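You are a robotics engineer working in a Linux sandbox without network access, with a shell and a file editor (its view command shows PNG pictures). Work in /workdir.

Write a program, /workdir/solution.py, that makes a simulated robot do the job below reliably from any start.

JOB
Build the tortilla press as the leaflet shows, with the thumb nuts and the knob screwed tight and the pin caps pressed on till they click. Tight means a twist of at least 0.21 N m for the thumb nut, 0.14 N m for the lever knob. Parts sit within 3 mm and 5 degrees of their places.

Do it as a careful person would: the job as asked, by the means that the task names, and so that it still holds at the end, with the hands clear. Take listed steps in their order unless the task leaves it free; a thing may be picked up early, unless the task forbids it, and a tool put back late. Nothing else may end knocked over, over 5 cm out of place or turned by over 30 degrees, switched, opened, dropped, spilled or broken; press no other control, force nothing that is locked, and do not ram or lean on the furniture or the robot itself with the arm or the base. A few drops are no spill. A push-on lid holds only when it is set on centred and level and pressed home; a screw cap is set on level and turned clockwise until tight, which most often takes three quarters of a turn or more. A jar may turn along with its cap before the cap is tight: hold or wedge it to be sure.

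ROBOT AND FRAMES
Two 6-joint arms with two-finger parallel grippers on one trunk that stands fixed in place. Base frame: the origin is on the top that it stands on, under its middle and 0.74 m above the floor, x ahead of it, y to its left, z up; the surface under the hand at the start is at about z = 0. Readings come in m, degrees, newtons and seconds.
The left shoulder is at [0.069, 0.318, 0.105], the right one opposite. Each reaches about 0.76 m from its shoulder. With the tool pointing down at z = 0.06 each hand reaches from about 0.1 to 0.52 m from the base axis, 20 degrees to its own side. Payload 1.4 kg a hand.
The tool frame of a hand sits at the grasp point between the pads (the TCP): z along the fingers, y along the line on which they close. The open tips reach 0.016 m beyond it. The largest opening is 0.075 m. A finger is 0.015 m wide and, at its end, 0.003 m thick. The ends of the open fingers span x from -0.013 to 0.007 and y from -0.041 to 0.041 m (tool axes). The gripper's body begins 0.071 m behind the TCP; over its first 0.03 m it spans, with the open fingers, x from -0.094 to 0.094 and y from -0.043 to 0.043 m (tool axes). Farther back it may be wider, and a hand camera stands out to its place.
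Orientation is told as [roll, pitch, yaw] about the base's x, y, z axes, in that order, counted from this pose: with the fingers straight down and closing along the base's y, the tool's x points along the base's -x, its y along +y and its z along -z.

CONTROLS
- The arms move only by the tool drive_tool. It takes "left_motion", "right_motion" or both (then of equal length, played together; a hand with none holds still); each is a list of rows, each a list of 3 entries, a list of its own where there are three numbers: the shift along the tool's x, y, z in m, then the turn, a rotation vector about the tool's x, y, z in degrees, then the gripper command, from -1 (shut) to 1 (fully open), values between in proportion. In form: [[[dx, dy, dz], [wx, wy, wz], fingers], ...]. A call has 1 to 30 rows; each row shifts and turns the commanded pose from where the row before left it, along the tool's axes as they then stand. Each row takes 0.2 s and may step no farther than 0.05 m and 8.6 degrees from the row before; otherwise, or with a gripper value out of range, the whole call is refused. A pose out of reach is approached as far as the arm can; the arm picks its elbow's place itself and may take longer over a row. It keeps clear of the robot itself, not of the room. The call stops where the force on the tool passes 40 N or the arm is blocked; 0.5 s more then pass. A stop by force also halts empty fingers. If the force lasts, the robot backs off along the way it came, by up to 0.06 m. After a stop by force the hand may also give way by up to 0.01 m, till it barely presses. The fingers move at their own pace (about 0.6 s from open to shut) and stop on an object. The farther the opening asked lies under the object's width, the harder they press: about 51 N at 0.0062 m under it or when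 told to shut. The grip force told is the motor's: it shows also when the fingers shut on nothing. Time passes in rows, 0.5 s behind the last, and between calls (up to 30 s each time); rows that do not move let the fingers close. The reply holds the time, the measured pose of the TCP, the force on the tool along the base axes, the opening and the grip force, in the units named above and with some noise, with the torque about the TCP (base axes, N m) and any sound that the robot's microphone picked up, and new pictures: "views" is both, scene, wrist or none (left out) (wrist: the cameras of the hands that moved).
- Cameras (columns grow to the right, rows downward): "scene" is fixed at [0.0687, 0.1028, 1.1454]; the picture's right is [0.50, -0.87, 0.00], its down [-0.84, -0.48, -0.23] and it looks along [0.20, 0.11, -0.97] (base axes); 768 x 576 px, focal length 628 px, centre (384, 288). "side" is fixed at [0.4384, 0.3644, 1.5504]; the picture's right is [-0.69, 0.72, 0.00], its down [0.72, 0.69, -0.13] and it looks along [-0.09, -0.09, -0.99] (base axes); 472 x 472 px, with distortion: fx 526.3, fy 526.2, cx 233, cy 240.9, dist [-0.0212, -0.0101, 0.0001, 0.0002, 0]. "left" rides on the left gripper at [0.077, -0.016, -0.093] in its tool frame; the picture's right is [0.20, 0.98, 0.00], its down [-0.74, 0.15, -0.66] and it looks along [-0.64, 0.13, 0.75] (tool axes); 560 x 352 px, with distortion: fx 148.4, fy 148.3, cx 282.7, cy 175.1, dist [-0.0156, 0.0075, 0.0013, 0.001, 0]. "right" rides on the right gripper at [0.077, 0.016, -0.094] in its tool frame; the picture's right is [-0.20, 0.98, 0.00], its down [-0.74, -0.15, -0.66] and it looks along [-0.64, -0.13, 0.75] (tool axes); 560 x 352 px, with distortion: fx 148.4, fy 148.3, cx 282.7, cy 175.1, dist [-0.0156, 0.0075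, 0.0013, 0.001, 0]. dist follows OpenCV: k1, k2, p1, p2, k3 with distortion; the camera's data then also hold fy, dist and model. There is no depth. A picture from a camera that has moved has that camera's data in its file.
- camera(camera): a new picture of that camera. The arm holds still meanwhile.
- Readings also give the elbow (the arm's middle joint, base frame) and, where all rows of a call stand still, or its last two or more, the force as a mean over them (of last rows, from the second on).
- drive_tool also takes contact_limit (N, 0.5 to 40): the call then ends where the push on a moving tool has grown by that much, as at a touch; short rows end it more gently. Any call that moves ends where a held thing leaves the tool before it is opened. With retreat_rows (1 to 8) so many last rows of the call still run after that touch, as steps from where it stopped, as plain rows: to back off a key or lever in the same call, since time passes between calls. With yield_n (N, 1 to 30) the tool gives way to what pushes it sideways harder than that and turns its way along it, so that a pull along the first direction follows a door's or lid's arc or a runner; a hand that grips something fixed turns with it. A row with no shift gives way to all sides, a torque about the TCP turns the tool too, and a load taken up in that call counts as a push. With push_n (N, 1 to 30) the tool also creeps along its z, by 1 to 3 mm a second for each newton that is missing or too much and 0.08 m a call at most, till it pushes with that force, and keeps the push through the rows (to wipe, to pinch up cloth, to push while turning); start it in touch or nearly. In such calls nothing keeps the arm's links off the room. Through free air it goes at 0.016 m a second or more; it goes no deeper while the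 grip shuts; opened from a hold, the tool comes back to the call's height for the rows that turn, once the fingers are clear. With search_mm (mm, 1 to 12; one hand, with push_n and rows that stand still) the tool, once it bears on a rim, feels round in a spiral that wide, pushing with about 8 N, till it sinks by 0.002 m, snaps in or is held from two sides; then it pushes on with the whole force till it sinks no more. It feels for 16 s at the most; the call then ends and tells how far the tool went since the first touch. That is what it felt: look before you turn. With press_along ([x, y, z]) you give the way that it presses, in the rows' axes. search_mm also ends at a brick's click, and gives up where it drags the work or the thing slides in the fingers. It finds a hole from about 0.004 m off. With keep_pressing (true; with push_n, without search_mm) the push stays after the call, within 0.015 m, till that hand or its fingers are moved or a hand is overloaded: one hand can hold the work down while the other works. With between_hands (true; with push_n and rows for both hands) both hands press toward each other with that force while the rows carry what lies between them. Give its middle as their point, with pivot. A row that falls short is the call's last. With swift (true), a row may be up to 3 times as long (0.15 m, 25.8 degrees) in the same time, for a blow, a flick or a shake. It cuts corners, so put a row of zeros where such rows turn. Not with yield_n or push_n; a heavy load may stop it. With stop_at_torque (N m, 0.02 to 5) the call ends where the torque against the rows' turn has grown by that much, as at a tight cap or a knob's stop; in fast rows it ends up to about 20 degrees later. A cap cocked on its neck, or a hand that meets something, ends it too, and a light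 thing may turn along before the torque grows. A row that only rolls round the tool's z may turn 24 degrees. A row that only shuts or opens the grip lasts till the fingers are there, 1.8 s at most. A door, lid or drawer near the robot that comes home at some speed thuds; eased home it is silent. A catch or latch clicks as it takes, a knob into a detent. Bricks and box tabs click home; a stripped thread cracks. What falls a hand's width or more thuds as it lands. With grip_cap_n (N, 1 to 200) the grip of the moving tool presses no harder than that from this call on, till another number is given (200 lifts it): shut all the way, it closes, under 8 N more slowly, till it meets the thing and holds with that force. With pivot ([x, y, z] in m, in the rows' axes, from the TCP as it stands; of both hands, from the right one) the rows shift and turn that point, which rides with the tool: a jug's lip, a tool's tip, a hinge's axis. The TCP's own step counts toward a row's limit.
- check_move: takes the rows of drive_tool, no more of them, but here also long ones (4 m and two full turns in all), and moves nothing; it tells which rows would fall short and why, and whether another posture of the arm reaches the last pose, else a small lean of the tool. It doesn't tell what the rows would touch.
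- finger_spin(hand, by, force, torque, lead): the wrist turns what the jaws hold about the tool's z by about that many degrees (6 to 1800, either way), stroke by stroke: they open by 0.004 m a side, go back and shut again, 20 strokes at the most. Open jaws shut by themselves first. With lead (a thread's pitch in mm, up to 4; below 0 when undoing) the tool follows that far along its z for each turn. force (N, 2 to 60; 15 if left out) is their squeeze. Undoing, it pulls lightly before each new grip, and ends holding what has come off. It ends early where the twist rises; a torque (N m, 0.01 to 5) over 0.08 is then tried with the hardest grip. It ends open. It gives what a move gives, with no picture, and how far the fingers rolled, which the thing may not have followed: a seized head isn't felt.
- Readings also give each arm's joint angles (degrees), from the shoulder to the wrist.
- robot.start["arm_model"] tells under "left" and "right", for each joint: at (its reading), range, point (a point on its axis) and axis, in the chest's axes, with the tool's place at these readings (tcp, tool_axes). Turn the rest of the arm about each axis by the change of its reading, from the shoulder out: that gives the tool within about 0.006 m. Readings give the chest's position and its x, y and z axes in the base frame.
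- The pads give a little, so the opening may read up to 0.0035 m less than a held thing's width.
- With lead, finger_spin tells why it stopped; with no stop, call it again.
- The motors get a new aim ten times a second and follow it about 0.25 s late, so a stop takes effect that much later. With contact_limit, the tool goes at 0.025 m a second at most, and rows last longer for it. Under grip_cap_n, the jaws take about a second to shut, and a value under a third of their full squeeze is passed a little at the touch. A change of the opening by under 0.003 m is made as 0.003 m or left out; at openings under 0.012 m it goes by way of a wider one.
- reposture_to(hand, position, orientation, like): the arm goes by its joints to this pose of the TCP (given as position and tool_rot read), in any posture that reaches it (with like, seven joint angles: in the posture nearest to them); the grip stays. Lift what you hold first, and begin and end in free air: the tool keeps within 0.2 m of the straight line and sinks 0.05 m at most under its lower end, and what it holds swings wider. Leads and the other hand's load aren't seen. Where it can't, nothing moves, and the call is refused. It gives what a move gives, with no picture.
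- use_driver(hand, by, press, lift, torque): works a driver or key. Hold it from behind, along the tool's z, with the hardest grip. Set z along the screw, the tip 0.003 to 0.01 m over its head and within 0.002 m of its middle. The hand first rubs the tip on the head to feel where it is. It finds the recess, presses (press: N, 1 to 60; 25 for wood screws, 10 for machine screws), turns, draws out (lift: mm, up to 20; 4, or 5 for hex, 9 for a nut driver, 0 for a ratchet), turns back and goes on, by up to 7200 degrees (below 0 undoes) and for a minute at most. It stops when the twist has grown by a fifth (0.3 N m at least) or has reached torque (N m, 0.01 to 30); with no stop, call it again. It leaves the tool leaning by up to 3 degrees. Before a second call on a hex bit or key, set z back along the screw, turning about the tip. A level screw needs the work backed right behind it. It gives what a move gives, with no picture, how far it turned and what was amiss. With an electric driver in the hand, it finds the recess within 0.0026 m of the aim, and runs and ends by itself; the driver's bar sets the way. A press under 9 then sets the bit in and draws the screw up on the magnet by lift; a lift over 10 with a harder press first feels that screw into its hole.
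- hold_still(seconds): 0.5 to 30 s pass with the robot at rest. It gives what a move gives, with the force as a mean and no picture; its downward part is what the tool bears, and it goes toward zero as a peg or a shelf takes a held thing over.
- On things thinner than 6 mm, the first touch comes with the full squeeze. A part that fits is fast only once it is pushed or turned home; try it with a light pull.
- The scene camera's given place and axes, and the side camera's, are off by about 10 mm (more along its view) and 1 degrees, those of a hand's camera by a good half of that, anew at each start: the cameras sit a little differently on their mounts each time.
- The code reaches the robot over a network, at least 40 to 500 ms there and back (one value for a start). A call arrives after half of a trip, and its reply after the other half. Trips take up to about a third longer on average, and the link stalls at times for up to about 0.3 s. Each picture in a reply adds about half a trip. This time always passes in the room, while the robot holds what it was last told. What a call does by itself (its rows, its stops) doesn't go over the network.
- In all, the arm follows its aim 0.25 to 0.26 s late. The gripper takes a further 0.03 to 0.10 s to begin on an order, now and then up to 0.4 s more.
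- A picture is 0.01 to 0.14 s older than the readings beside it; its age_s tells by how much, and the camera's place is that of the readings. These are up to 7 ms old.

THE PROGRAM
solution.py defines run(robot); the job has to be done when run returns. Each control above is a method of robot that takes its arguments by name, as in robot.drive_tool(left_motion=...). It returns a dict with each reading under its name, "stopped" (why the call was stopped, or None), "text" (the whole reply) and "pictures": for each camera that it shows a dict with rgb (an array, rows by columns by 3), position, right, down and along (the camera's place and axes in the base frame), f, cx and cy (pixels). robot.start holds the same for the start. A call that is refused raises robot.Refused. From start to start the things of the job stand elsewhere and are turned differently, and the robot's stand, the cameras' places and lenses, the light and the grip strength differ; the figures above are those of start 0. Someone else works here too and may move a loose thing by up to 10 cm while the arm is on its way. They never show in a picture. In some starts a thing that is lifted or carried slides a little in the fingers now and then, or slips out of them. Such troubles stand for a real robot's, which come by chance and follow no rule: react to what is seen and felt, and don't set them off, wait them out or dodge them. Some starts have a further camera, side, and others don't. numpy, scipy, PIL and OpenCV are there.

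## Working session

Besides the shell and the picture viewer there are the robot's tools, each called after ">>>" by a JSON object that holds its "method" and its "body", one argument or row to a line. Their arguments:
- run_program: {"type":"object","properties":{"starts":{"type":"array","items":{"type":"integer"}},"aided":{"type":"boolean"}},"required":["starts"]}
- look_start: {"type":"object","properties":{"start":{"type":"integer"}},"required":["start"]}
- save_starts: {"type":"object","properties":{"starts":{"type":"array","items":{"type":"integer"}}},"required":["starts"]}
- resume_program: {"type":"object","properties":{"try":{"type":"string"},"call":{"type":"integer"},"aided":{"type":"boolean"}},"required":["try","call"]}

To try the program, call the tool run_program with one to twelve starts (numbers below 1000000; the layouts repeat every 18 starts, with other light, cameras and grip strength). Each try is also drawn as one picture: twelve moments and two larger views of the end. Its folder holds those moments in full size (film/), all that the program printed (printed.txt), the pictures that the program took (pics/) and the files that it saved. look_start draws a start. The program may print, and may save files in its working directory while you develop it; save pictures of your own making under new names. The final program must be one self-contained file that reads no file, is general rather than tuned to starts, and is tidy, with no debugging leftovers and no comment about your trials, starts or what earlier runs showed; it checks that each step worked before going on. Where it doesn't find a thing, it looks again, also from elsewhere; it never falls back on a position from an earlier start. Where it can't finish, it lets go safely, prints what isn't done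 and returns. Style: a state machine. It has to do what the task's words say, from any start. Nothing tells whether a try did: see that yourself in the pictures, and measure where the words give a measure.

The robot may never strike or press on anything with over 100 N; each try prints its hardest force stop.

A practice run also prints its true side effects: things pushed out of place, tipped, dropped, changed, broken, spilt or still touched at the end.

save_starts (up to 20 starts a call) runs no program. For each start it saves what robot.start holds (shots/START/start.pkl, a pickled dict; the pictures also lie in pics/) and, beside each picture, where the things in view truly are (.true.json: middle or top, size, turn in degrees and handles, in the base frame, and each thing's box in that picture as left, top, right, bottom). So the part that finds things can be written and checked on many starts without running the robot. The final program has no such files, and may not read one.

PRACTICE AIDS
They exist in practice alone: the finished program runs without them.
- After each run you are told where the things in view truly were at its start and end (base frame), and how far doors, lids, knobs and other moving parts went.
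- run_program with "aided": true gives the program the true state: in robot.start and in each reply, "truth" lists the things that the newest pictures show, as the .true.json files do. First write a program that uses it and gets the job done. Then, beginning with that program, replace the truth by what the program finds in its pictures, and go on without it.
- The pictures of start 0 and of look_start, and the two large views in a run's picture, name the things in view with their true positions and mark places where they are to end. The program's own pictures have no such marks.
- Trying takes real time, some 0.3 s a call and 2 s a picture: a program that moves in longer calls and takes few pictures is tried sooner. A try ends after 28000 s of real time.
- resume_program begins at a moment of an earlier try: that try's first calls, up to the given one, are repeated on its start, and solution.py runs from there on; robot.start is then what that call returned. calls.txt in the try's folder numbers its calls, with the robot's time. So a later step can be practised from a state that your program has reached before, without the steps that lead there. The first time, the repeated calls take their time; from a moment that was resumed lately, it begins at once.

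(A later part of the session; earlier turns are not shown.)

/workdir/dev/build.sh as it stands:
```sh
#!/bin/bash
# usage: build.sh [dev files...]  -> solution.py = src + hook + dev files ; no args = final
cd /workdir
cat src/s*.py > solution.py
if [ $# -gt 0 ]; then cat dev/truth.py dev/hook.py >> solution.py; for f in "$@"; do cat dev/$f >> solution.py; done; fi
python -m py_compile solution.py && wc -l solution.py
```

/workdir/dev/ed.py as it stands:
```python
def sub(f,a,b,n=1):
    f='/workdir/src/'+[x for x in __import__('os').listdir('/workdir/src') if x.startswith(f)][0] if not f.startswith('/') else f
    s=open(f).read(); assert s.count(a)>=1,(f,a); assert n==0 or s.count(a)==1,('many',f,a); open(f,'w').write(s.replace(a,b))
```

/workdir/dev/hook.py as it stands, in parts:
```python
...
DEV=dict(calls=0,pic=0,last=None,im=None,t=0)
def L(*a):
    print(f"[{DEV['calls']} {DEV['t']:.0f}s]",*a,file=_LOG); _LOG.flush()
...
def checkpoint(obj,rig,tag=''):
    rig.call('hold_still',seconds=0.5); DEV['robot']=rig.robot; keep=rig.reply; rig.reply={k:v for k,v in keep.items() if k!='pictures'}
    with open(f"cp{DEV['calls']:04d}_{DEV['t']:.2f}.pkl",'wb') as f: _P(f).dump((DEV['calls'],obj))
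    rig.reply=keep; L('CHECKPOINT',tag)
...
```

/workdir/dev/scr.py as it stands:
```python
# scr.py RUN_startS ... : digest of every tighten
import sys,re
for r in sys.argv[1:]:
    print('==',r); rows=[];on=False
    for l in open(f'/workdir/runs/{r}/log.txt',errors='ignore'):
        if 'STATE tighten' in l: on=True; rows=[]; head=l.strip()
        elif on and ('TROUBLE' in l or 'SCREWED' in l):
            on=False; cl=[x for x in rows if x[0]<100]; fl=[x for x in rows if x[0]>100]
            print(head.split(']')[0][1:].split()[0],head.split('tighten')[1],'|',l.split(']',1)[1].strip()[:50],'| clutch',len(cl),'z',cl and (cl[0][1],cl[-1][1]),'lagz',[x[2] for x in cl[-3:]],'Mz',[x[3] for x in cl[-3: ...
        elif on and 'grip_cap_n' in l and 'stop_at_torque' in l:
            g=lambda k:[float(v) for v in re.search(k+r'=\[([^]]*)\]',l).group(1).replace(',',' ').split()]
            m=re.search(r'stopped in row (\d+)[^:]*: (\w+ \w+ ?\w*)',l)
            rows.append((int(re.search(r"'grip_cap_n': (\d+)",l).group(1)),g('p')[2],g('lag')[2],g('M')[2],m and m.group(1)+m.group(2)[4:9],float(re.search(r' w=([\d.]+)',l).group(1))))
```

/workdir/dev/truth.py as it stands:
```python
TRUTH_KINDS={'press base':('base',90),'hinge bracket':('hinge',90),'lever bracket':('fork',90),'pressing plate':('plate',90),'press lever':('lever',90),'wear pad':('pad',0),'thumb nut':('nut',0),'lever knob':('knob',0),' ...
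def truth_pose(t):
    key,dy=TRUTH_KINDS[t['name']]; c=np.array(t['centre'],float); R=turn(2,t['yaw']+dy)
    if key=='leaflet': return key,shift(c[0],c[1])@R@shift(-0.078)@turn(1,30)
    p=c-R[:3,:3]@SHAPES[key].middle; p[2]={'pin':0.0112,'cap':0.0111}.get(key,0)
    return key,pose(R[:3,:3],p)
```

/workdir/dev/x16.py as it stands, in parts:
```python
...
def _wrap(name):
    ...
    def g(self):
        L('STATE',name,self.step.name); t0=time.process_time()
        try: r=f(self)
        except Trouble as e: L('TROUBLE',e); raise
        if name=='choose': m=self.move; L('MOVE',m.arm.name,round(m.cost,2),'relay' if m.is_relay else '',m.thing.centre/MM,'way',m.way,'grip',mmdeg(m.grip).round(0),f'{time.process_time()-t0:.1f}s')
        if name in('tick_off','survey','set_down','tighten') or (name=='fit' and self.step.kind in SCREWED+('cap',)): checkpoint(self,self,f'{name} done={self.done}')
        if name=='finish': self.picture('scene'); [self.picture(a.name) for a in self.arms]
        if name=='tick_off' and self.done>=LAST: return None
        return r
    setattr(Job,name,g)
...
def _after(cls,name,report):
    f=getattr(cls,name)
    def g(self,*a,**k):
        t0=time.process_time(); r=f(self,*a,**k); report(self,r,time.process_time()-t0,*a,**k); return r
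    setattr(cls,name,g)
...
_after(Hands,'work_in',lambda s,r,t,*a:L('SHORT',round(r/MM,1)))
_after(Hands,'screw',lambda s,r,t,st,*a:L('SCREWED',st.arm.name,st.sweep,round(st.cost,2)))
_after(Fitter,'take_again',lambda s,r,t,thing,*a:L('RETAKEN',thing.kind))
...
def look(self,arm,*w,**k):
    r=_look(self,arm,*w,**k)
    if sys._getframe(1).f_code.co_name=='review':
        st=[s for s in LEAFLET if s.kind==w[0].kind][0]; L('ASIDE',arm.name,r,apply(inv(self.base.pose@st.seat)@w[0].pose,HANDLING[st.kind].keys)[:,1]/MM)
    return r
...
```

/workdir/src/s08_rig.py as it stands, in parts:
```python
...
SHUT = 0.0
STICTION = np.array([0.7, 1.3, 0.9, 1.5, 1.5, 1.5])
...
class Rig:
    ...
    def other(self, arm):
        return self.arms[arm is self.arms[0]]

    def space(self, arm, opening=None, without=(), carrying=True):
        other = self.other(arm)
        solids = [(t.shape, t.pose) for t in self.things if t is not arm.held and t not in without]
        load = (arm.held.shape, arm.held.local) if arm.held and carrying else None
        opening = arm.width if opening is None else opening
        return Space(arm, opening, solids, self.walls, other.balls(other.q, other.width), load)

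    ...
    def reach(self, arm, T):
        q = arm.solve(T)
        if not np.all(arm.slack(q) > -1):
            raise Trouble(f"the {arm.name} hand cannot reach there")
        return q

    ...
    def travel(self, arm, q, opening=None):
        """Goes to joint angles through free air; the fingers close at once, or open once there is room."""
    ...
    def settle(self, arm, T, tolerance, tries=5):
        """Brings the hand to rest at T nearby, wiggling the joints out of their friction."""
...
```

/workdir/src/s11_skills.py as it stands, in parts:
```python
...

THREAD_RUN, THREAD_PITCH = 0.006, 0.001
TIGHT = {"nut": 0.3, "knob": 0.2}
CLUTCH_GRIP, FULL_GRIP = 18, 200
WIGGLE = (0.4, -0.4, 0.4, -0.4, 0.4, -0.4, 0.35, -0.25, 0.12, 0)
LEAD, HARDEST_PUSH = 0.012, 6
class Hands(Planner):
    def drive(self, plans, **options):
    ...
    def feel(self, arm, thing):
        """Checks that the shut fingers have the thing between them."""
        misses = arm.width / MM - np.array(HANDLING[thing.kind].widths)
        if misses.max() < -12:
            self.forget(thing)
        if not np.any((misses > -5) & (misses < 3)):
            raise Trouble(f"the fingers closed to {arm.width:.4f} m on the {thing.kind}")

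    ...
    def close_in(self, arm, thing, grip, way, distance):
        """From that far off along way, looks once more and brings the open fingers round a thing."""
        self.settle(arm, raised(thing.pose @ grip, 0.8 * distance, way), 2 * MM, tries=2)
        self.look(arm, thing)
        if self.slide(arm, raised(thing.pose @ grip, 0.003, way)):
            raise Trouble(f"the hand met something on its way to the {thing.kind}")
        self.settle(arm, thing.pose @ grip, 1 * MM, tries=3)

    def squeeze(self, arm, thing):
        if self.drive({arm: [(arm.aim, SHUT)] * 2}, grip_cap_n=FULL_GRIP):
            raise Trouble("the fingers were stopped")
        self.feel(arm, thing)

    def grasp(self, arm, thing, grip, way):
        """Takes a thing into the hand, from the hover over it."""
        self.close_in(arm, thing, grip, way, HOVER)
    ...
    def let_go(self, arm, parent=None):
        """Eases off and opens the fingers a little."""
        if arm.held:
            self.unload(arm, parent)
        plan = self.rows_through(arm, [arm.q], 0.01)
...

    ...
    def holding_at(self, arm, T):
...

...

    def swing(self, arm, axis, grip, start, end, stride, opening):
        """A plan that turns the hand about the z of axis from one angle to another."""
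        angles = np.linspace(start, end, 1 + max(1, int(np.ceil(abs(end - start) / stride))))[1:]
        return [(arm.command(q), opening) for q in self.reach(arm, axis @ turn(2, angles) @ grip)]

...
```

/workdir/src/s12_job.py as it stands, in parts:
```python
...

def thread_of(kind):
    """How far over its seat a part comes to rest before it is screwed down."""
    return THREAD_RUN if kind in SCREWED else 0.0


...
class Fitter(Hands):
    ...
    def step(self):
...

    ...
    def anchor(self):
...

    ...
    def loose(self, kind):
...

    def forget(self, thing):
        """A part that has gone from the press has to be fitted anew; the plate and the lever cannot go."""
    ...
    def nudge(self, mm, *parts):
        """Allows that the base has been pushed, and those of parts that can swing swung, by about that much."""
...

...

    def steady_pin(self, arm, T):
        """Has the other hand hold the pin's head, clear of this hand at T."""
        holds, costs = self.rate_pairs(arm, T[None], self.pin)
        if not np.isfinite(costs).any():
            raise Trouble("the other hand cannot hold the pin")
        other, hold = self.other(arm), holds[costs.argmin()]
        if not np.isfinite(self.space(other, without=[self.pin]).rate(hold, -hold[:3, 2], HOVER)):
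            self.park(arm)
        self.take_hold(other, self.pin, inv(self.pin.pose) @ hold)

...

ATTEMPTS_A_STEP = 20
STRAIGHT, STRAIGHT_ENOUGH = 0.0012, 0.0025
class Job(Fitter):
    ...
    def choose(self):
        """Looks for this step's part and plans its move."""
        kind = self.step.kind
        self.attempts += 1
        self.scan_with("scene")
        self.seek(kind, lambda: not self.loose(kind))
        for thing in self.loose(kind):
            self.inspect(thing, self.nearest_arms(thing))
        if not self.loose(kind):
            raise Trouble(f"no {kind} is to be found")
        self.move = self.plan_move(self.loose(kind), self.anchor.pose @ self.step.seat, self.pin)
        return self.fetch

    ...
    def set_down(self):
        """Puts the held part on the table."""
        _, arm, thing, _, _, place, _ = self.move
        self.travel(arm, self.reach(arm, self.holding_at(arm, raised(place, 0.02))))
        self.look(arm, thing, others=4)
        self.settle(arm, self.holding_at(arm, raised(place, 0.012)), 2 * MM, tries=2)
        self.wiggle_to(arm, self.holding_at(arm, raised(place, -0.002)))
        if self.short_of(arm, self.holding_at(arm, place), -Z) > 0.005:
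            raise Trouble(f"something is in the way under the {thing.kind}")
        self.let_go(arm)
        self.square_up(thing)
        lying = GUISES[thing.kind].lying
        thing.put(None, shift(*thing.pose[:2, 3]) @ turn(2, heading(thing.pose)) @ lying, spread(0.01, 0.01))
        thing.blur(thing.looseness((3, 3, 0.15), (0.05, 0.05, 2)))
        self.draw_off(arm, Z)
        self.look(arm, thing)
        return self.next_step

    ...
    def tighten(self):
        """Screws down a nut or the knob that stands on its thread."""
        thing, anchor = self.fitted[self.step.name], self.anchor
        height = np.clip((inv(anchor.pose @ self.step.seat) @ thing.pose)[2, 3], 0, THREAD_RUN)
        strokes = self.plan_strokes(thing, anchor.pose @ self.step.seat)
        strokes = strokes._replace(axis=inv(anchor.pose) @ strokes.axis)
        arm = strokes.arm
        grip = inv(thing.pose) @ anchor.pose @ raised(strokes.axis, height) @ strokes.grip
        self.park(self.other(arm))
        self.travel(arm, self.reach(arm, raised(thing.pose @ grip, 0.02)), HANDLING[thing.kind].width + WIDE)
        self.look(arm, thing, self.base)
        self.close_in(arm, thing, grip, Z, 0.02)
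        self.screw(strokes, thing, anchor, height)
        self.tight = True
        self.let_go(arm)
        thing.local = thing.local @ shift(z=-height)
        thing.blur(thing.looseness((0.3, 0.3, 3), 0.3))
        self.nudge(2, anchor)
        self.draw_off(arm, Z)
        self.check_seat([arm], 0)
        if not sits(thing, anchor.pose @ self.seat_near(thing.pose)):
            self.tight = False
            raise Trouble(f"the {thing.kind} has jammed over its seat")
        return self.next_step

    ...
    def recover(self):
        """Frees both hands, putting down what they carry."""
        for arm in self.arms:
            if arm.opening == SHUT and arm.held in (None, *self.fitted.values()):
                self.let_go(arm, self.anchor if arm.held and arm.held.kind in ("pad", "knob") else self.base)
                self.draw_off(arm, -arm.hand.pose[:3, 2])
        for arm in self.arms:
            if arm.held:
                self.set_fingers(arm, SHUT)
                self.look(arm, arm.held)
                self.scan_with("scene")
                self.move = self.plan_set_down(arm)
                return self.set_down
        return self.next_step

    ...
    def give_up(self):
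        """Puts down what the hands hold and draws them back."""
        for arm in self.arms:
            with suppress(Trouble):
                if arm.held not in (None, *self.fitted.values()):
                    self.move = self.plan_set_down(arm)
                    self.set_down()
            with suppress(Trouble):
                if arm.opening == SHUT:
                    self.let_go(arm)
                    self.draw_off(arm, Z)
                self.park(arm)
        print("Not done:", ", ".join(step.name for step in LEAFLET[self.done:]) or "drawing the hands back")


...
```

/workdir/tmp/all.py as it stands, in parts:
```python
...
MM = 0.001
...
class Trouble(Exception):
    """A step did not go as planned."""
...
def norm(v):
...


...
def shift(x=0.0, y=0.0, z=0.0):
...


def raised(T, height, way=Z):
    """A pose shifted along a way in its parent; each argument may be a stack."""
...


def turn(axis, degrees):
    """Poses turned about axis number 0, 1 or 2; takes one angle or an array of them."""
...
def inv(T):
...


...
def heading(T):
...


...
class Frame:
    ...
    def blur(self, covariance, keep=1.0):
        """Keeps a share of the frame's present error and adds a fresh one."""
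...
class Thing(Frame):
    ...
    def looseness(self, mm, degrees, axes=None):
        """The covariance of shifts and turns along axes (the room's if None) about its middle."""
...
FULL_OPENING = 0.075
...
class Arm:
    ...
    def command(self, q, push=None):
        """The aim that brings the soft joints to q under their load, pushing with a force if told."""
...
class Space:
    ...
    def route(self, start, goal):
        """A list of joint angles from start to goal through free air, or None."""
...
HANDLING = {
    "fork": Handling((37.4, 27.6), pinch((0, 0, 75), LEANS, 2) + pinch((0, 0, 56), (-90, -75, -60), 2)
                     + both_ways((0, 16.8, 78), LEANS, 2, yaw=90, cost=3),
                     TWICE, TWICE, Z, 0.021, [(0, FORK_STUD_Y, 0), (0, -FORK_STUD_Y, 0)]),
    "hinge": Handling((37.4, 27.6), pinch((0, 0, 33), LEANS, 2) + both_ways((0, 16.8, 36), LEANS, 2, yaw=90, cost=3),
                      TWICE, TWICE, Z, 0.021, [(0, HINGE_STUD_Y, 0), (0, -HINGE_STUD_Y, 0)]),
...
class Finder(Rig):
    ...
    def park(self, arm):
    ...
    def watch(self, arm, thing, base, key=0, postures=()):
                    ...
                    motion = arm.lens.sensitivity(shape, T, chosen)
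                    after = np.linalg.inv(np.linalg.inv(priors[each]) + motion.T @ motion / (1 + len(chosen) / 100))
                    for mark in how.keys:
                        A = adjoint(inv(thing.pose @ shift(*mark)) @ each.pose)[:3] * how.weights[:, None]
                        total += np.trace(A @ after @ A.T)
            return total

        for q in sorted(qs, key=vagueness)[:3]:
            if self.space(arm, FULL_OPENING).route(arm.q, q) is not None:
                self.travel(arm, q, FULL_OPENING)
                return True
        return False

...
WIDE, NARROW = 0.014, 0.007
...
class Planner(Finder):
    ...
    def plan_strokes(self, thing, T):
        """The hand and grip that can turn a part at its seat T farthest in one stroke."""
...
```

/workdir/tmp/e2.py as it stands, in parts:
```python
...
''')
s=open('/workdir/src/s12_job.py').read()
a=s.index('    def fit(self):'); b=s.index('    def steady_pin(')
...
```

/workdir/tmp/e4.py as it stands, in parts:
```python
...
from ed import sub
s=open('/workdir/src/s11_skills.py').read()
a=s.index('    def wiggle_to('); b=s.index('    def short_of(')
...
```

```bash
cd /workdir/dev; cat ed.py; cp -r ../src ../tmp/src_038; python - <<'E'
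from ed import *
sub('s11','''THREAD_RUN, THREAD_PITCH = 0.006, 0.001
TIGHT = {"nut": 0.3, "knob": 0.2}
CLUTCH_GRIP, FULL_GRIP = 18, 200
''','''FULL_GRIP = 200
''')
sub('s11','''        misses = arm.width / MM - np.array(HANDLING[thing.kind].widths)
        if misses.max() < -12:
            self.forget(thing)
        if not np.any''','''        misses = arm.width / MM - np.array(HANDLING[thing.kind].widths)
        if not np.any''')
sub('s11','''            raise Trouble("the fingers were stopped")
        self.feel(arm, thing)
''','''            raise Trouble("the fingers were stopped")
        if arm.width < (min(HANDLING[thing.kind].widths) - 12) * MM:
            self.forget(thing)
        self.feel(arm, thing)
''')
s=open('/workdir/src/s11_skills.py').read()
i=s.index('    def swing(self')
s=s[:i]+'''    def swing(self, arm, axis, grip, start, end, stride):
        """The aims that turn the hand about the z of axis from one angle to another."""
        angles = np.linspace(start, end, 1 + max(1, int(np.ceil(abs(end - start) / stride))))[1:]
        return [arm.command(q) for q in self.reach(arm, axis @ turn(2, angles) @ grip)]

    def stroke(self, arm, thing, axis, grip, sweep, slowly):
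        """Grips and turns clockwise; tells whether the torque rose, and the pose that it turned axis to.

        A quick stroke grips so lightly that the fingers slip before the thread can strip.
        """
        if slowly:
            sweep, stride, options = min(sweep, 56), 2, dict(stop_at_torque=TIGHT[thing.kind], grip_cap_n=FULL_GRIP)
        else:
            stride, options = 15, dict(stop_at_torque=SEATED, grip_cap_n=LIGHT_GRIP[thing.kind], swift=True)
        aims = [arm.aim] + self.swing(arm, axis, grip, 0, -sweep, stride)
        stopped = self.drive({arm: [(aim, SHUT) for aim in aims]}, **options)
        self.feel(arm, thing)
        return "torque" in (stopped or ""), inv(axis) @ arm.hand.pose @ inv(grip)

    def swing_back(self, arm, thing, axis, grip, angle, lead):
        """Opens and turns back, aiming ahead by lead for the joints' friction; gives the lead for next time."""
        aims = [arm.aim] * 2 + [aim + lead for aim in self.swing(arm, axis, grip, -angle, 0, 18)]
        if self.drive({arm: [(aim, HANDLING[thing.kind].width + WIDE) for aim in aims]}, swift=True):
            raise Trouble(f"the hand met something round the {thing.kind}")
        return np.clip(lead + 0.7 * (self.reach(arm, axis @ grip) - arm.q), -STICTION, STICTION)


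'''
s=s.replace('FULL_GRIP = 200\n','''FULL_GRIP, LIGHT_GRIP = 200, {"nut": 25, "knob": 19}
SEATED, TIGHT = 0.17, {"nut": 0.3, "knob": 0.2}
''')
open('/workdir/src/s11_skills.py','w').write(s)
sub('s12','''def thread_of(kind):''','''THREAD_RUN, THREAD_PITCH = 0.006, 0.001


def thread_of(kind):''')
sub('s12','''    def steady_pin(self, arm, T):''','''    def thread_left(self, thing):
        return np.clip((inv(self.anchor.pose @ self.step.seat) @ thing.pose)[2, 3], 0, THREAD_RUN)

    def screw(self, thing, arm, axis, grip, sweep):
        """Screws a part down about axis, given on the anchor, till slow strokes cannot turn it."""
        slowly, stuck, lead = False, 0, np.zeros(6)
        for _ in range(int(3000 / sweep) + 12):
            T = raised(self.anchor.pose @ axis, self.thread_left(thing) - 0.5 * MM)
            self.settle(arm, T @ grip, 1.5 * MM, tries=2)
            resisted, turned = self.stroke(arm, thing, T, grip, sweep, slowly)
            angle = (30 - heading(turned)) % 360 - 30
            thing.local = thing.local @ shift(z=-min(angle / 360 * THREAD_PITCH, self.thread_left(thing)))
            stuck = stuck + 1 if slowly and resisted and angle < 12 else 0
            if stuck >= (1 if self.thread_left(thing) < THREAD_PITCH else 3):
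                return
            slowly, lead = resisted, self.swing_back(arm, thing, T, grip, angle, lead)
            if norm(turned[:2, 3]) > 0.0025:
                self.nudge(1.5, self.anchor)
                self.look(arm, thing, self.anchor, self.base)
        raise Trouble(f"the {thing.kind} does not get tight")

    def steady_pin(self, arm, T):''')
s=open('/workdir/src/s12_job.py').read()
i=s.index('        height = np.clip((inv(anchor.pose @ self.step.seat)'); j=s.index('        thing.blur(thing.looseness((0.3, 0.3, 3), 0.3))')
s=s[:i]+'''        _, arm, axis, grip, sweep = self.plan_strokes(thing, anchor.pose @ self.step.seat)
        start = raised(axis, self.thread_left(thing)) @ grip
        axis, first_grip = inv(anchor.pose) @ axis, inv(thing.pose) @ start
        self.park(self.other(arm))
        self.travel(arm, self.reach(arm, raised(start, 0.02)), HANDLING[thing.kind].width + WIDE)
        seen = self.look(arm, thing, anchor, self.base)
        self.close_in(arm, thing, first_grip, Z, 0.02)
        if not seen:
            self.squeeze(arm, thing)
        self.screw(thing, arm, axis, grip, sweep)
        self.tight = True
        self.let_go(arm)
'''+s[j:]
open('/workdir/src/s12_job.py','w').write(s)
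sub('s12','''        _, arm, thing, _, _, place, _ = self.move
        self.travel(arm, self.reach(arm, self.holding_at(arm, raised(place, 0.02))))''','''        _, arm, thing, _, _, place, _ = self.move
        self.park(self.other(arm))
        self.travel(arm, self.reach(arm, self.holding_at(arm, raised(place, 0.02))))''')
sub('s12','''        if not self.loose(kind):
            raise''','''        if not self.loose(kind):
            self.attempts += 6
            raise''')
sub('s12','''        """Frees both hands, putting down what they carry."""
''','''        """Frees both hands, putting down what they carry."""
        self.nudge(2)
''')
sub('s09','''            if self.space(arm, FULL_OPENING).route(arm.q, q) is not None:
                self.travel''','''            with suppress(Trouble):
                self.travel''')
sub('x16.py' if False else 's12','''ATTEMPTS_A_STEP = 20''','''ATTEMPTS_A_STEP = 20''')
s=open('x16.py').read()
s=s.replace("_after(Hands,'screw',lambda s,r,t,st,*a:L('SCREWED',st.arm.name,st.sweep,round(st.cost,2)))","_after(Fitter,'screw',lambda s,r,t,th,arm,ax,g,sw:L('SCREWED',arm.name,sw,'lean',round(np.degrees(np.arccos(-g[2,2])))))\n_after(Hands,'stroke',lambda s,r,t,arm,th,*a:L('STROKE',a[-1],r[0],round(heading(r[1])),r[1][:3,3]/MM,'left',round(s.thread_left(th)/MM,1)))")
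s=s.replace("        except Trouble as e: L('TROUBLE',e); raise\n","        except Trouble as e:\n            L('TROUBLE',e); DEV['troubles']=DEV.get('troubles',0)+1\n            if DEV['troubles']>=TROUBLES: L('ABORT'); checkpoint(self,self,'abort'); return None\n            raise\n        if DEV['calls']>CALLS: L('ABORT calls'); return None\n")
open('x16.py','w').write(s); open('last.py','w').write('LAST=99; TROUBLES=5; CALLS=1250\n')
E
sed -n '/def tighten/,/def press(/p' ../src/s12_job.py; tail -3 ../runs/038_start49/log.txt | cut -c1-80; tail -3 ../runs/038_start50/log.txt | cut -c1-80
```

```text
def sub(f,a,b,n=1):
    f='/workdir/src/'+[x for x in __import__('os').listdir('/workdir/src') if x.startswith(f)][0] if not f.startswith('/') else f
    s=open(f).read(); assert s.count(a)>=1,(f,a); assert n==0 or s.count(a)==1,('many',f,a); open(f,'w').write(s.replace(a,b))
    def tighten(self):
        """Screws down a nut or the knob that stands on its thread."""
        thing, anchor = self.fitted[self.step.name], self.anchor
        _, arm, axis, grip, sweep = self.plan_strokes(thing, anchor.pose @ self.step.seat)
        start = raised(axis, self.thread_left(thing)) @ grip
        axis, first_grip = inv(anchor.pose) @ axis, inv(thing.pose) @ start
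        self.park(self.other(arm))
        self.travel(arm, self.reach(arm, raised(start, 0.02)), HANDLING[thing.kind].width + WIDE)
        seen = self.look(arm, thing, anchor, self.base)
        self.close_in(arm, thing, first_grip, Z, 0.02)
        if not seen:
            self.squeeze(arm, thing)
        self.screw(thing, arm, axis, grip, sweep)
        self.tight = True
        self.let_go(arm)
        thing.blur(thing.looseness((0.3, 0.3, 3), 0.3))
        self.nudge(2, anchor)
        self.draw_off(arm, Z)
        self.check_seat([arm], 0)
        if not sits(thing, anchor.pose @ self.seat_near(thing.pose)):
            self.tight = False
            raise Trouble(f"the {thing.kind} has jammed over its seat")
        return self.next_step

    def press(self):
[852 2298s] drive_tool r n=23 p=[ 111.69 -523.98  309.94] lag=[ 4.12 -1.34 -0.42
[854 2298s] picture left
[855 2298s] picture right
[917 2131s] drive_tool r n=19 p=[ 285.33 -332.33  317.19] lag=[4.34 1.88 1.68] d
[919 2131s] picture left
[920 2131s] picture right
```

```bash
cd /workdir; export OMP_NUM_THREADS=1
bash dev/build.sh last.py x16.py; python -c "
import ast;ast.parse(open('solution.py').read())"; python -m pyflakes solution.py 2>/dev/null | head
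```

```text
2951 solution.py
```

>>> {"method": "run_program", "body": {
  "starts": [63,64,65,66,69,70,71,59,62],
  "aided": true
}}

```text
start 63: the program ran to its end; ended at 2749 s after 1014 calls; force stops 0; side effects: none; picture: runs/039_start63/film.png
truly, at the start (base frame, m): press base middle [0.329, 0.097, 0.021], turned -89.0 degrees; hinge bracket middle [0.273, 0.461, 0.025], turned 90.0 degrees; lever bracket middle [0.106, -0.127, 0.046], turned -121.0 degrees; pressing plate middle [0.459, 0.493, 0.031], turned -180.0 degrees; pivot pin middle [0.315, 0.292, 0.011], turned 11.0 degrees; wear pad middle [0.351, -0.168, 0.009], turned -59.0 degrees; press lever middle [0.331, -0.368, 0.017], turned 106.0 degrees; pivot pin middle [0.371, 0.27, 0.011], turned 11.0 degrees; thumb nut middle [0.18, 0.288, 0.008], turned 121.0 degrees; thumb nut middle [0.09, 0.124, 0.008], turned 180.0 degrees; thumb nut middle [0.286, -0.248, 0.008], turned 59.0 degrees; thumb nut middle [0.583, -0.231, 0.008], turned 26.0 degrees; pin cap middle [0.246, -0.033, 0.011], turned -11.0 degrees; pin cap middle [0.348, -0.059, 0.011], turned -18.0 degrees; lever knob middle [0.435, -0.175, 0.017], turned 16.0 degrees; pin rest middle [0.339, 0.271, 0.007], turned -112.0 degrees
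truly, at the end (base frame, m): press base middle [0.329, 0.096, 0.021], turned -88.0 degrees; hinge bracket middle [0.448, 0.099, 0.051], turned 92.0 degrees; lever bracket middle [0.212, 0.091, 0.072], turned 92.0 degrees; pressing plate middle [0.35, 0.096, 0.057], turned -89.0 degrees; pivot pin middle [0.447, 0.103, 0.061], turned -178.0 degrees; wear pad middle [0.319, 0.096, 0.085], turned 2.0 degrees; press lever middle [0.322, 0.095, 0.11], turned -88.0 degrees; pivot pin middle [0.212, 0.094, 0.103], turned -178.0 degrees; thumb nut middle [0.444, 0.168, 0.037], turned 110.0 degrees; thumb nut middle [0.213, 0.035, 0.037], turned 167.0 degrees; thumb nut middle [0.209, 0.149, 0.037], turned 102.0 degrees; thumb nut middle [0.449, 0.032, 0.037], turned 39.0 degrees; pin cap middle [0.449, 0.071, 0.061], turned -178.0 degrees; pin cap middle [0.213, 0.063, 0.103], turned -178.0 degrees; lever knob middle [0.429, 0.099, 0.132], turned 54.0 degrees; pin rest middle [0.339, 0.271, 0.007], turned -112.0 degrees
lever bracket: done
hinge bracket: done
thumb nut 1: done
thumb nut 2: done
thumb nut 3: done
thumb nut 4: done
plate: done
hinge pin: done
hinge cap: done
wear pad: done
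lever: done
lever pin: done
lever cap: done
knob: the left hand cannot reach there
knob: the left hand met something
knob: done
The tortilla press is built.

start 64: the program ran to its end; ended at 2754 s after 1017 calls; force stops 0; side effects: none; picture: runs/039_start64/film.png
truly, at the start (base frame, m): press base middle [0.366, -0.062, 0.021], turned -87.0 degrees; hinge bracket middle [0.166, 0.148, 0.025], turned -10.0 degrees; lever bracket middle [0.301, -0.291, 0.046], turned 161.0 degrees; pressing plate middle [0.452, 0.365, 0.031], turned -91.0 degrees; pivot pin middle [0.34, 0.143, 0.011], turned 25.0 degrees; wear pad middle [0.478, -0.22, 0.009], turned 44.0 degrees; press lever middle [0.513, -0.47, 0.017], turned -95.0 degrees; pivot pin middle [0.4, 0.134, 0.011], turned 25.0 degrees; thumb nut middle [0.135, 0.069, 0.008], turned 135.0 degrees; thumb nut middle [0.459, 0.176, 0.008], turned 128.0 degrees; thumb nut middle [0.144, 0.009, 0.008], turned -35.0 degrees; thumb nut middle [0.376, -0.397, 0.008], turned -141.0 degrees; pin cap middle [0.266, -0.218, 0.011], turned -37.0 degrees; pin cap middle [0.329, -0.197, 0.011], turned -14.0 degrees; lever knob middle [0.633, -0.35, 0.017], turned -97.0 degrees; pin rest middle [0.369, 0.127, 0.007], turned -98.0 degrees
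truly, at the end (base frame, m): press base middle [0.366, -0.062, 0.021], turned -87.0 degrees; hinge bracket middle [0.484, -0.056, 0.051], turned -86.0 degrees; lever bracket middle [0.248, -0.068, 0.072], turned 93.0 degrees; pressing plate middle [0.387, -0.061, 0.057], turned -87.0 degrees; pivot pin middle [0.248, -0.066, 0.103], turned 4.0 degrees; wear pad middle [0.357, -0.063, 0.085], turned 3.0 degrees; press lever middle [0.358, -0.063, 0.11], turned -87.0 degrees; pivot pin middle [0.484, -0.054, 0.061], turned 4.0 degrees; thumb nut middle [0.481, 0.012, 0.037], turned 150.0 degrees; thumb nut middle [0.252, -0.125, 0.037], turned 67.0 degrees; thumb nut middle [0.246, -0.011, 0.037], turned -70.0 degrees; thumb nut middle [0.488, -0.123, 0.037], turned -113.0 degrees; pin cap middle [0.25, -0.097, 0.103], turned -176.0 degrees; pin cap middle [0.486, -0.085, 0.061], turned -176.0 degrees; lever knob middle [0.464, -0.057, 0.132], turned -63.0 degrees
lever bracket: done
hinge bracket: done
thumb nut 1: done
thumb nut 2: done
thumb nut 3: done
thumb nut 4: done
plate: done
hinge pin: done
hinge cap: done
wear pad: done
lever: done
lever pin: done
lever cap: done
knob: done
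The tortilla press is built.

start 65: the program ran to its end; ended at 2682 s after 989 calls; force stops 0; side effects: none; picture: runs/039_start65/film.png
truly, at the start (base frame, m): press base middle [0.365, 0.155, 0.021], turned -90.0 degrees; hinge bracket middle [0.239, 0.564, 0.025], turned -71.0 degrees; lever bracket middle [0.469, -0.063, 0.046], turned -89.0 degrees; pressing plate middle [0.451, 0.547, 0.031], turned 23.0 degrees; pivot pin middle [0.343, 0.31, 0.011], turned 26.0 degrees; wear pad middle [0.374, -0.074, 0.009], turned 171.0 degrees; press lever middle [0.3, -0.308, 0.017], turned 150.0 degrees; pivot pin middle [0.403, 0.303, 0.011], turned 26.0 degrees; thumb nut middle [0.151, -0.036, 0.008], turned 76.0 degrees; thumb nut middle [0.473, 0.332, 0.008], turned 18.0 degrees; thumb nut middle [0.147, 0.107, 0.008], turned -30.0 degrees; thumb nut middle [0.093, 0.032, 0.008], turned 145.0 degrees; pin cap middle [0.299, 0.019, 0.011], turned -62.0 degrees; pin cap middle [0.38, 0.01, 0.011], turned -62.0 degrees; lever knob middle [0.181, -0.119, 0.017], turned 178.0 degrees; pin rest middle [0.372, 0.295, 0.007], turned -97.0 degrees
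truly, at the end (base frame, m): press base middle [0.365, 0.156, 0.021], turned -90.0 degrees; hinge bracket middle [0.483, 0.155, 0.051], turned -90.0 degrees; lever bracket middle [0.246, 0.157, 0.072], turned -90.0 degrees; pressing plate middle [0.386, 0.155, 0.057], turned -90.0 degrees; pivot pin middle [0.483, 0.157, 0.061], turned 0.0 degrees; wear pad middle [0.356, 0.155, 0.085], turned 180.0 degrees; press lever middle [0.354, 0.157, 0.11], turned -90.0 degrees; pivot pin middle [0.245, 0.16, 0.103], turned 0.0 degrees; thumb nut middle [0.247, 0.213, 0.037], turned 167.0 degrees; thumb nut middle [0.246, 0.099, 0.037], turned -45.0 degrees; thumb nut middle [0.483, 0.224, 0.037], turned 26.0 degrees; thumb nut middle [0.482, 0.088, 0.037], turned 49.0 degrees; pin cap middle [0.482, 0.125, 0.061], turned 0.0 degrees; pin cap middle [0.245, 0.128, 0.103], turned 180.0 degrees; lever knob middle [0.461, 0.157, 0.132], turned -114.0 degrees
lever bracket: done
hinge bracket: done
thumb nut 1: done
thumb nut 2: done
thumb nut 3: done
thumb nut 4: done
plate: done
hinge pin: done
hinge cap: done
wear pad: done
lever: the lever does not go into its place
lever: done
lever pin: done
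lever cap: done
knob: done
The tortilla press is built.

start 66: the program ran to its end; ended at 2852 s after 990 calls; force stops 0; side effects: none; picture: runs/039_start66/film.png
truly, at the start (base frame, m): press base middle [0.342, -0.045, 0.021], turned -93.0 degrees; hinge bracket middle [0.226, 0.353, 0.025], turned 53.0 degrees; lever bracket middle [0.438, -0.538, 0.046], turned -158.0 degrees; pressing plate middle [0.482, 0.38, 0.031], turned -18.0 degrees; pivot pin middle [0.37, 0.155, 0.011], turned 16.0 degrees; wear pad middle [0.326, -0.314, 0.009], turned -24.0 degrees; press lever middle [0.275, -0.386, 0.017], turned 94.0 degrees; pivot pin middle [0.427, 0.137, 0.011], turned 16.0 degrees; thumb nut middle [0.089, 0.065, 0.008], turned -152.0 degrees; thumb nut middle [0.17, 0.203, 0.008], turned 25.0 degrees; thumb nut middle [0.258, -0.203, 0.008], turned 146.0 degrees; thumb nut middle [0.481, -0.291, 0.008], turned -74.0 degrees; pin cap middle [0.341, -0.249, 0.011], turned -43.0 degrees; pin cap middle [0.337, -0.208, 0.011], turned -15.0 degrees; lever knob middle [0.136, -0.216, 0.017], turned -91.0 degrees; pin rest middle [0.395, 0.135, 0.007], turned -108.0 degrees
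truly, at the end (base frame, m): press base middle [0.342, -0.044, 0.021], turned -93.0 degrees; hinge bracket middle [0.46, -0.051, 0.051], turned -92.0 degrees; lever bracket middle [0.224, -0.038, 0.072], turned -93.0 degrees; pressing plate middle [0.363, -0.046, 0.057], turned -94.0 degrees; pivot pin middle [0.223, -0.036, 0.103], turned -3.0 degrees; wear pad middle [0.331, -0.043, 0.085], turned -4.0 degrees; press lever middle [0.333, -0.044, 0.11], turned -93.0 degrees; pivot pin middle [0.46, -0.05, 0.061], turned -2.0 degrees; thumb nut middle [0.221, -0.095, 0.037], turned -179.0 degrees; thumb nut middle [0.456, -0.119, 0.037], turned -42.0 degrees; thumb nut middle [0.227, 0.019, 0.037], turned 152.0 degrees; thumb nut middle [0.463, 0.017, 0.037], turned -46.0 degrees; pin cap middle [0.222, -0.068, 0.103], turned 177.0 degrees; lever knob middle [0.439, -0.05, 0.132], turned 64.0 degrees
lever bracket: done
hinge bracket: done
thumb nut 1: done
thumb nut 2: done
thumb nut 3: done
thumb nut 4: done
plate: done
hinge pin: done
hinge cap: done
wear pad: done
lever: done
lever pin: done
lever cap: done
knob: done
The tortilla press is built.

start 69: the program ran to its end; ended at 2316 s after 878 calls; force stops 0; side effects: none; picture: runs/039_start69/film.png
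truly, at the start (base frame, m): press base middle [0.3, -0.023, 0.021], turned -90.0 degrees; hinge bracket middle [0.177, 0.325, 0.025], turned -117.0 degrees; lever bracket middle [0.448, -0.282, 0.046], turned 3.0 degrees; pressing plate middle [0.454, 0.435, 0.031], turned 13.0 degrees; pivot pin middle [0.277, 0.175, 0.011], turned 44.0 degrees; wear pad middle [0.42, -0.464, 0.009], turned -161.0 degrees; press lever middle [0.19, -0.449, 0.017], turned -85.0 degrees; pivot pin middle [0.336, 0.185, 0.011], turned 44.0 degrees; thumb nut middle [0.203, 0.148, 0.008], turned 163.0 degrees; thumb nut middle [0.395, 0.155, 0.008], turned -46.0 degrees; thumb nut middle [0.331, -0.26, 0.008], turned -22.0 degrees; thumb nut middle [0.443, -0.196, 0.008], turned -123.0 degrees; pin cap middle [0.26, -0.187, 0.011], turned -49.0 degrees; pin cap middle [0.321, -0.197, 0.011], turned -53.0 degrees; lever knob middle [0.221, -0.299, 0.017], turned -66.0 degrees; pin rest middle [0.309, 0.169, 0.007], turned -80.0 degrees
truly, at the end (base frame, m): press base middle [0.301, -0.023, 0.021], turned -90.0 degrees; hinge bracket middle [0.419, -0.023, 0.051], turned -90.0 degrees; lever bracket middle [0.182, -0.023, 0.072], turned -90.0 degrees; pressing plate middle [0.323, -0.023, 0.057], turned -90.0 degrees; pivot pin middle [0.419, -0.02, 0.061], turned -1.0 degrees; wear pad middle [0.292, -0.023, 0.085], turned 180.0 degrees; press lever middle [0.292, -0.023, 0.11], turned -90.0 degrees; pivot pin middle [0.182, -0.021, 0.103], turned 0.0 degrees; thumb nut middle [0.183, -0.08, 0.037], turned 96.0 degrees; thumb nut middle [0.419, 0.045, 0.037], turned -70.0 degrees; thumb nut middle [0.183, 0.034, 0.037], turned 18.0 degrees; thumb nut middle [0.419, -0.091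, 0.037], turned -158.0 degrees; pin cap middle [0.419, -0.052, 0.061], turned 179.0 degrees; pin cap middle [0.182, -0.052, 0.103], turned -180.0 degrees; lever knob middle [0.398, -0.023, 0.132], turned 30.0 degrees
lever bracket: done
hinge bracket: done
thumb nut 1: done
thumb nut 2: done
thumb nut 3: done
thumb nut 4: done
plate: done
hinge pin: done
hinge cap: done
wear pad: done
lever: done
lever pin: done
lever cap: done
knob: done
The tortilla press is built.

start 70: the program ran to its end; ended at 2572 s after 1037 calls; force stops 0; side effects: none; picture: runs/039_start70/film.png
truly, at the start (base frame, m): press base middle [0.362, -0.066, 0.021], turned -95.0 degrees; hinge bracket middle [0.194, 0.141, 0.025], turned -168.0 degrees; lever bracket middle [0.101, -0.122, 0.046], turned 66.0 degrees; pressing plate middle [0.543, 0.35, 0.031], turned -41.0 degrees; pivot pin middle [0.335, 0.17, 0.011], turned 18.0 degrees; wear pad middle [0.514, -0.43, 0.009], turned 38.0 degrees; press lever middle [0.328, -0.424, 0.017], turned 128.0 degrees; pivot pin middle [0.393, 0.155, 0.011], turned 18.0 degrees; thumb nut middle [0.508, 0.163, 0.008], turned -61.0 degrees; thumb nut middle [0.431, 0.082, 0.008], turned -48.0 degrees; thumb nut middle [0.41, -0.26, 0.008], turned 61.0 degrees; thumb nut middle [0.593, -0.357, 0.008], turned -136.0 degrees; pin cap middle [0.318, -0.244, 0.011], turned -36.0 degrees; pin cap middle [0.372, -0.209, 0.011], turned -14.0 degrees; lever knob middle [0.481, -0.238, 0.017], turned 67.0 degrees; pin rest middle [0.361, 0.152, 0.007], turned -105.0 degrees
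truly, at the end (base frame, m): press base middle [0.362, -0.066, 0.021], turned -95.0 degrees; hinge bracket middle [0.48, -0.076, 0.051], turned 85.0 degrees; lever bracket middle [0.244, -0.057, 0.072], turned -96.0 degrees; pressing plate middle [0.383, -0.068, 0.057], turned -95.0 degrees; pivot pin middle [0.335, 0.17, 0.011], turned 16.0 degrees; wear pad middle [0.514, -0.43, 0.009], turned 38.0 degrees; press lever middle [0.328, -0.424, 0.017], turned 128.0 degrees; pivot pin middle [0.482, -0.062, 0.061], turned -13.0 degrees; thumb nut middle [0.485, -0.009, 0.037], turned -101.0 degrees; thumb nut middle [0.239, -0.113, 0.037], turned -108.0 degrees; thumb nut middle [0.249, 0.001, 0.037], turned 101.0 degrees; thumb nut middle [0.473, -0.145, 0.037], turned -110.0 degrees; pin cap middle [0.521, -0.084, 0.009], turned -10.0 degrees; pin cap middle [0.471, -0.104, 0.041], turned -37.0 degrees; lever knob middle [0.48, -0.238, 0.017], turned 68.0 degrees; tortilla press leaflet middle [0.644, -0.06, 0.133], turned -90.0 degrees
lever bracket: done
hinge bracket: done
thumb nut 1: done
thumb nut 2: done
thumb nut 3: done
thumb nut 4: done
plate: the left hand cannot reach there
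plate: the left hand cannot reach there
plate: done
hinge pin: done
hinge cap: the fingers closed to 0.0000 m on the cap
hinge cap: the fingers closed to 0.0000 m on the cap

start 71: the program ran to its end; ended at 2468 s after 862 calls; force stops 0; side effects: none; picture: runs/039_start71/film.png
truly, at the start (base frame, m): press base middle [0.361, 0.238, 0.021], turned -93.0 degrees; hinge bracket middle [0.187, 0.519, 0.025], turned -30.0 degrees; lever bracket middle [0.136, -0.068, 0.046], turned 97.0 degrees; pressing plate middle [0.454, 0.619, 0.031], turned 2.0 degrees; pivot pin middle [0.329, 0.42, 0.011], turned 25.0 degrees; wear pad middle [0.354, -0.06, 0.009], turned -18.0 degrees; press lever middle [0.367, -0.238, 0.017], turned -126.0 degrees; pivot pin middle [0.389, 0.411, 0.011], turned 25.0 degrees; thumb nut middle [0.136, 0.189, 0.008], turned -96.0 degrees; thumb nut middle [0.451, 0.461, 0.008], turned -73.0 degrees; thumb nut middle [0.479, 0.045, 0.008], turned -172.0 degrees; thumb nut middle [0.267, 0.04, 0.008], turned -105.0 degrees; pin cap middle [0.356, 0.078, 0.011], turned -20.0 degrees; pin cap middle [0.402, 0.072, 0.011], turned -40.0 degrees; lever knob middle [0.496, -0.048, 0.017], turned -126.0 degrees; pin rest middle [0.357, 0.405, 0.007], turned -98.0 degrees
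truly, at the end (base frame, m): press base middle [0.361, 0.238, 0.021], turned -93.0 degrees; hinge bracket middle [0.48, 0.232, 0.051], turned -93.0 degrees; lever bracket middle [0.243, 0.244, 0.072], turned -93.0 degrees; pressing plate middle [0.383, 0.236, 0.057], turned -93.0 degrees; wear pad middle [0.352, 0.238, 0.085], turned -3.0 degrees; press lever middle [0.353, 0.238, 0.11], turned -93.0 degrees; pivot pin middle [0.244, 0.247, 0.103], turned -3.0 degrees; thumb nut middle [0.24, 0.187, 0.037], turned -150.0 degrees; thumb nut middle [0.482, 0.3, 0.037], turned -111.0 degrees; thumb nut middle [0.475, 0.164, 0.037], turned 180.0 degrees; thumb nut middle [0.246, 0.301, 0.037], turned -21.0 degrees; pin cap middle [0.242, 0.215, 0.103], turned 177.0 degrees; pin cap middle [0.477, 0.203, 0.061], turned -5.0 degrees; lever knob middle [0.459, 0.234, 0.132], turned -92.0 degrees; pin rest middle [0.357, 0.405, 0.007], turned -98.0 degrees
lever bracket: done
hinge bracket: done
thumb nut 1: done
thumb nut 2: done
thumb nut 3: done
thumb nut 4: done
plate: done
hinge pin: done
hinge cap: done
wear pad: done
lever: done
lever pin: done
lever cap: done
knob: done
The tortilla press is built.

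start 59: the program ran to its end; ended at 2739 s after 1058 calls; force stops 0; side effects: none; picture: runs/039_start59/film.png
truly, at the start (base frame, m): press base middle [0.319, -0.004, 0.021], turned -92.0 degrees; hinge bracket middle [0.027, 0.152, 0.025], turned 31.0 degrees; lever bracket middle [0.371, -0.286, 0.046], turned -88.0 degrees; pressing plate middle [0.443, 0.422, 0.031], turned 87.0 degrees; pivot pin middle [0.296, 0.175, 0.011], turned 31.0 degrees; wear pad middle [0.168, -0.345, 0.009], turned -27.0 degrees; press lever middle [0.446, -0.503, 0.017], turned -11.0 degrees; pivot pin middle [0.356, 0.172, 0.011], turned 31.0 degrees; thumb nut middle [0.047, -0.069, 0.008], turned 111.0 degrees; thumb nut middle [0.429, 0.137, 0.008], turned -179.0 degrees; thumb nut middle [0.11, -0.077, 0.008], turned -8.0 degrees; thumb nut middle [0.251, -0.257, 0.008], turned 158.0 degrees; pin cap middle [0.404, -0.176, 0.011], turned -21.0 degrees; pin cap middle [0.355, -0.179, 0.011], turned 4.0 degrees; lever knob middle [0.181, -0.271, 0.017], turned 166.0 degrees; pin rest middle [0.326, 0.162, 0.007], turned -93.0 degrees
truly, at the end (base frame, m): press base middle [0.315, 0.009, 0.021], turned -92.0 degrees; hinge bracket middle [0.433, 0.005, 0.051], turned -92.0 degrees; lever bracket middle [0.197, 0.014, 0.072], turned -92.0 degrees; pressing plate middle [0.336, 0.008, 0.057], turned -92.0 degrees; pivot pin middle [0.433, 0.007, 0.061], turned -2.0 degrees; wear pad middle [0.305, 0.01, 0.085], turned 178.0 degrees; press lever middle [0.306, 0.01, 0.11], turned -92.0 degrees; pivot pin middle [0.197, 0.017, 0.103], turned -2.0 degrees; thumb nut middle [0.436, 0.074, 0.037], turned 179.0 degrees; thumb nut middle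 [0.196, -0.044, 0.037], turned 122.0 degrees; thumb nut middle [0.199, 0.07, 0.037], turned -46.0 degrees; thumb nut middle [0.431, -0.062, 0.037], turned 178.0 degrees; pin cap middle [0.432, -0.025, 0.061], turned 178.0 degrees; pin cap middle [0.196, -0.015, 0.103], turned 178.0 degrees; lever knob middle [0.412, 0.006, 0.132], turned 152.0 degrees
lever bracket: done
hinge bracket: no free way for the left arm
hinge bracket: done
thumb nut 1: done
thumb nut 2: the hand met something round the nut
thumb nut 2: done
thumb nut 3: done
thumb nut 4: done
plate: done
hinge pin: done
hinge cap: done
wear pad: done
lever: done
lever pin: done
lever cap: done
knob: done
The tortilla press is built.

start 62: the program ran to its end; ended at 1962 s after 699 calls; force stops 1, the hardest at 40 N; side effects: none; picture: runs/039_start62/film.png
truly, at the start (base frame, m): press base middle [0.349, 0.255, 0.021], turned -90.0 degrees; hinge bracket middle [0.259, 0.54, 0.025], turned -141.0 degrees; lever bracket middle [0.086, 0.119, 0.046], turned -77.0 degrees; pressing plate middle [0.533, 0.668, 0.031], turned -109.0 degrees; pivot pin middle [0.361, 0.42, 0.011], turned 37.0 degrees; wear pad middle [0.433, -0.176, 0.009], turned -176.0 degrees; press lever middle [0.608, -0.11, 0.017], turned 32.0 degrees; pivot pin middle [0.421, 0.423, 0.011], turned 37.0 degrees; thumb nut middle [0.258, 0.426, 0.008], turned -168.0 degrees; thumb nut middle [0.499, 0.421, 0.008], turned 150.0 degrees; thumb nut middle [0.455, 0.041, 0.008], turned -146.0 degrees; thumb nut middle [0.287, 0.019, 0.008], turned -173.0 degrees; pin cap middle [0.352, 0.086, 0.011], turned -43.0 degrees; pin cap middle [0.462, 0.087, 0.011], turned -10.0 degrees; lever knob middle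 [0.395, 0.039, 0.017], turned -85.0 degrees; pin rest middle [0.391, 0.41, 0.007], turned -87.0 degrees
truly, at the end (base frame, m): press base middle [0.348, 0.255, 0.021], turned -90.0 degrees; hinge bracket middle [0.466, 0.254, 0.051], turned 90.0 degrees; lever bracket middle [0.23, 0.256, 0.072], turned -90.0 degrees; pressing plate middle [0.533, 0.668, 0.031], turned -109.0 degrees; pivot pin middle [0.361, 0.42, 0.011], turned 37.0 degrees; wear pad middle [0.433, -0.176, 0.009], turned -176.0 degrees; press lever middle [0.608, -0.11, 0.017], turned 32.0 degrees; pivot pin middle [0.421, 0.423, 0.011], turned 37.0 degrees; thumb nut middle [0.23, 0.313, 0.037], turned -178.0 degrees; thumb nut middle [0.466, 0.323, 0.037], turned 117.0 degrees; thumb nut middle [0.466, 0.187, 0.038], turned 137.0 degrees; thumb nut middle [0.23, 0.199, 0.037], turned 166.0 degrees; pin cap middle [0.352, 0.086, 0.011], turned -43.0 degrees; pin cap middle [0.46, 0.106, 0.011], turned -26.0 degrees; lever knob middle [0.395, 0.039, 0.017], turned -85.0 degrees
lever bracket: the left arm did not get through: stopped in row 5 (left hand): the force on the tool passed its limit at 40 N (the readings are from after the stop); the commanded pose is now the measured one
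lever bracket: done
hinge bracket: done
thumb nut 1: done
thumb nut 2: done
thumb nut 3: done
thumb nut 4: the nut slipped out of the fingers
thumb nut 4: the fingers closed to 0.0139 m on the nut
thumb nut 4: no nut is to be found
```

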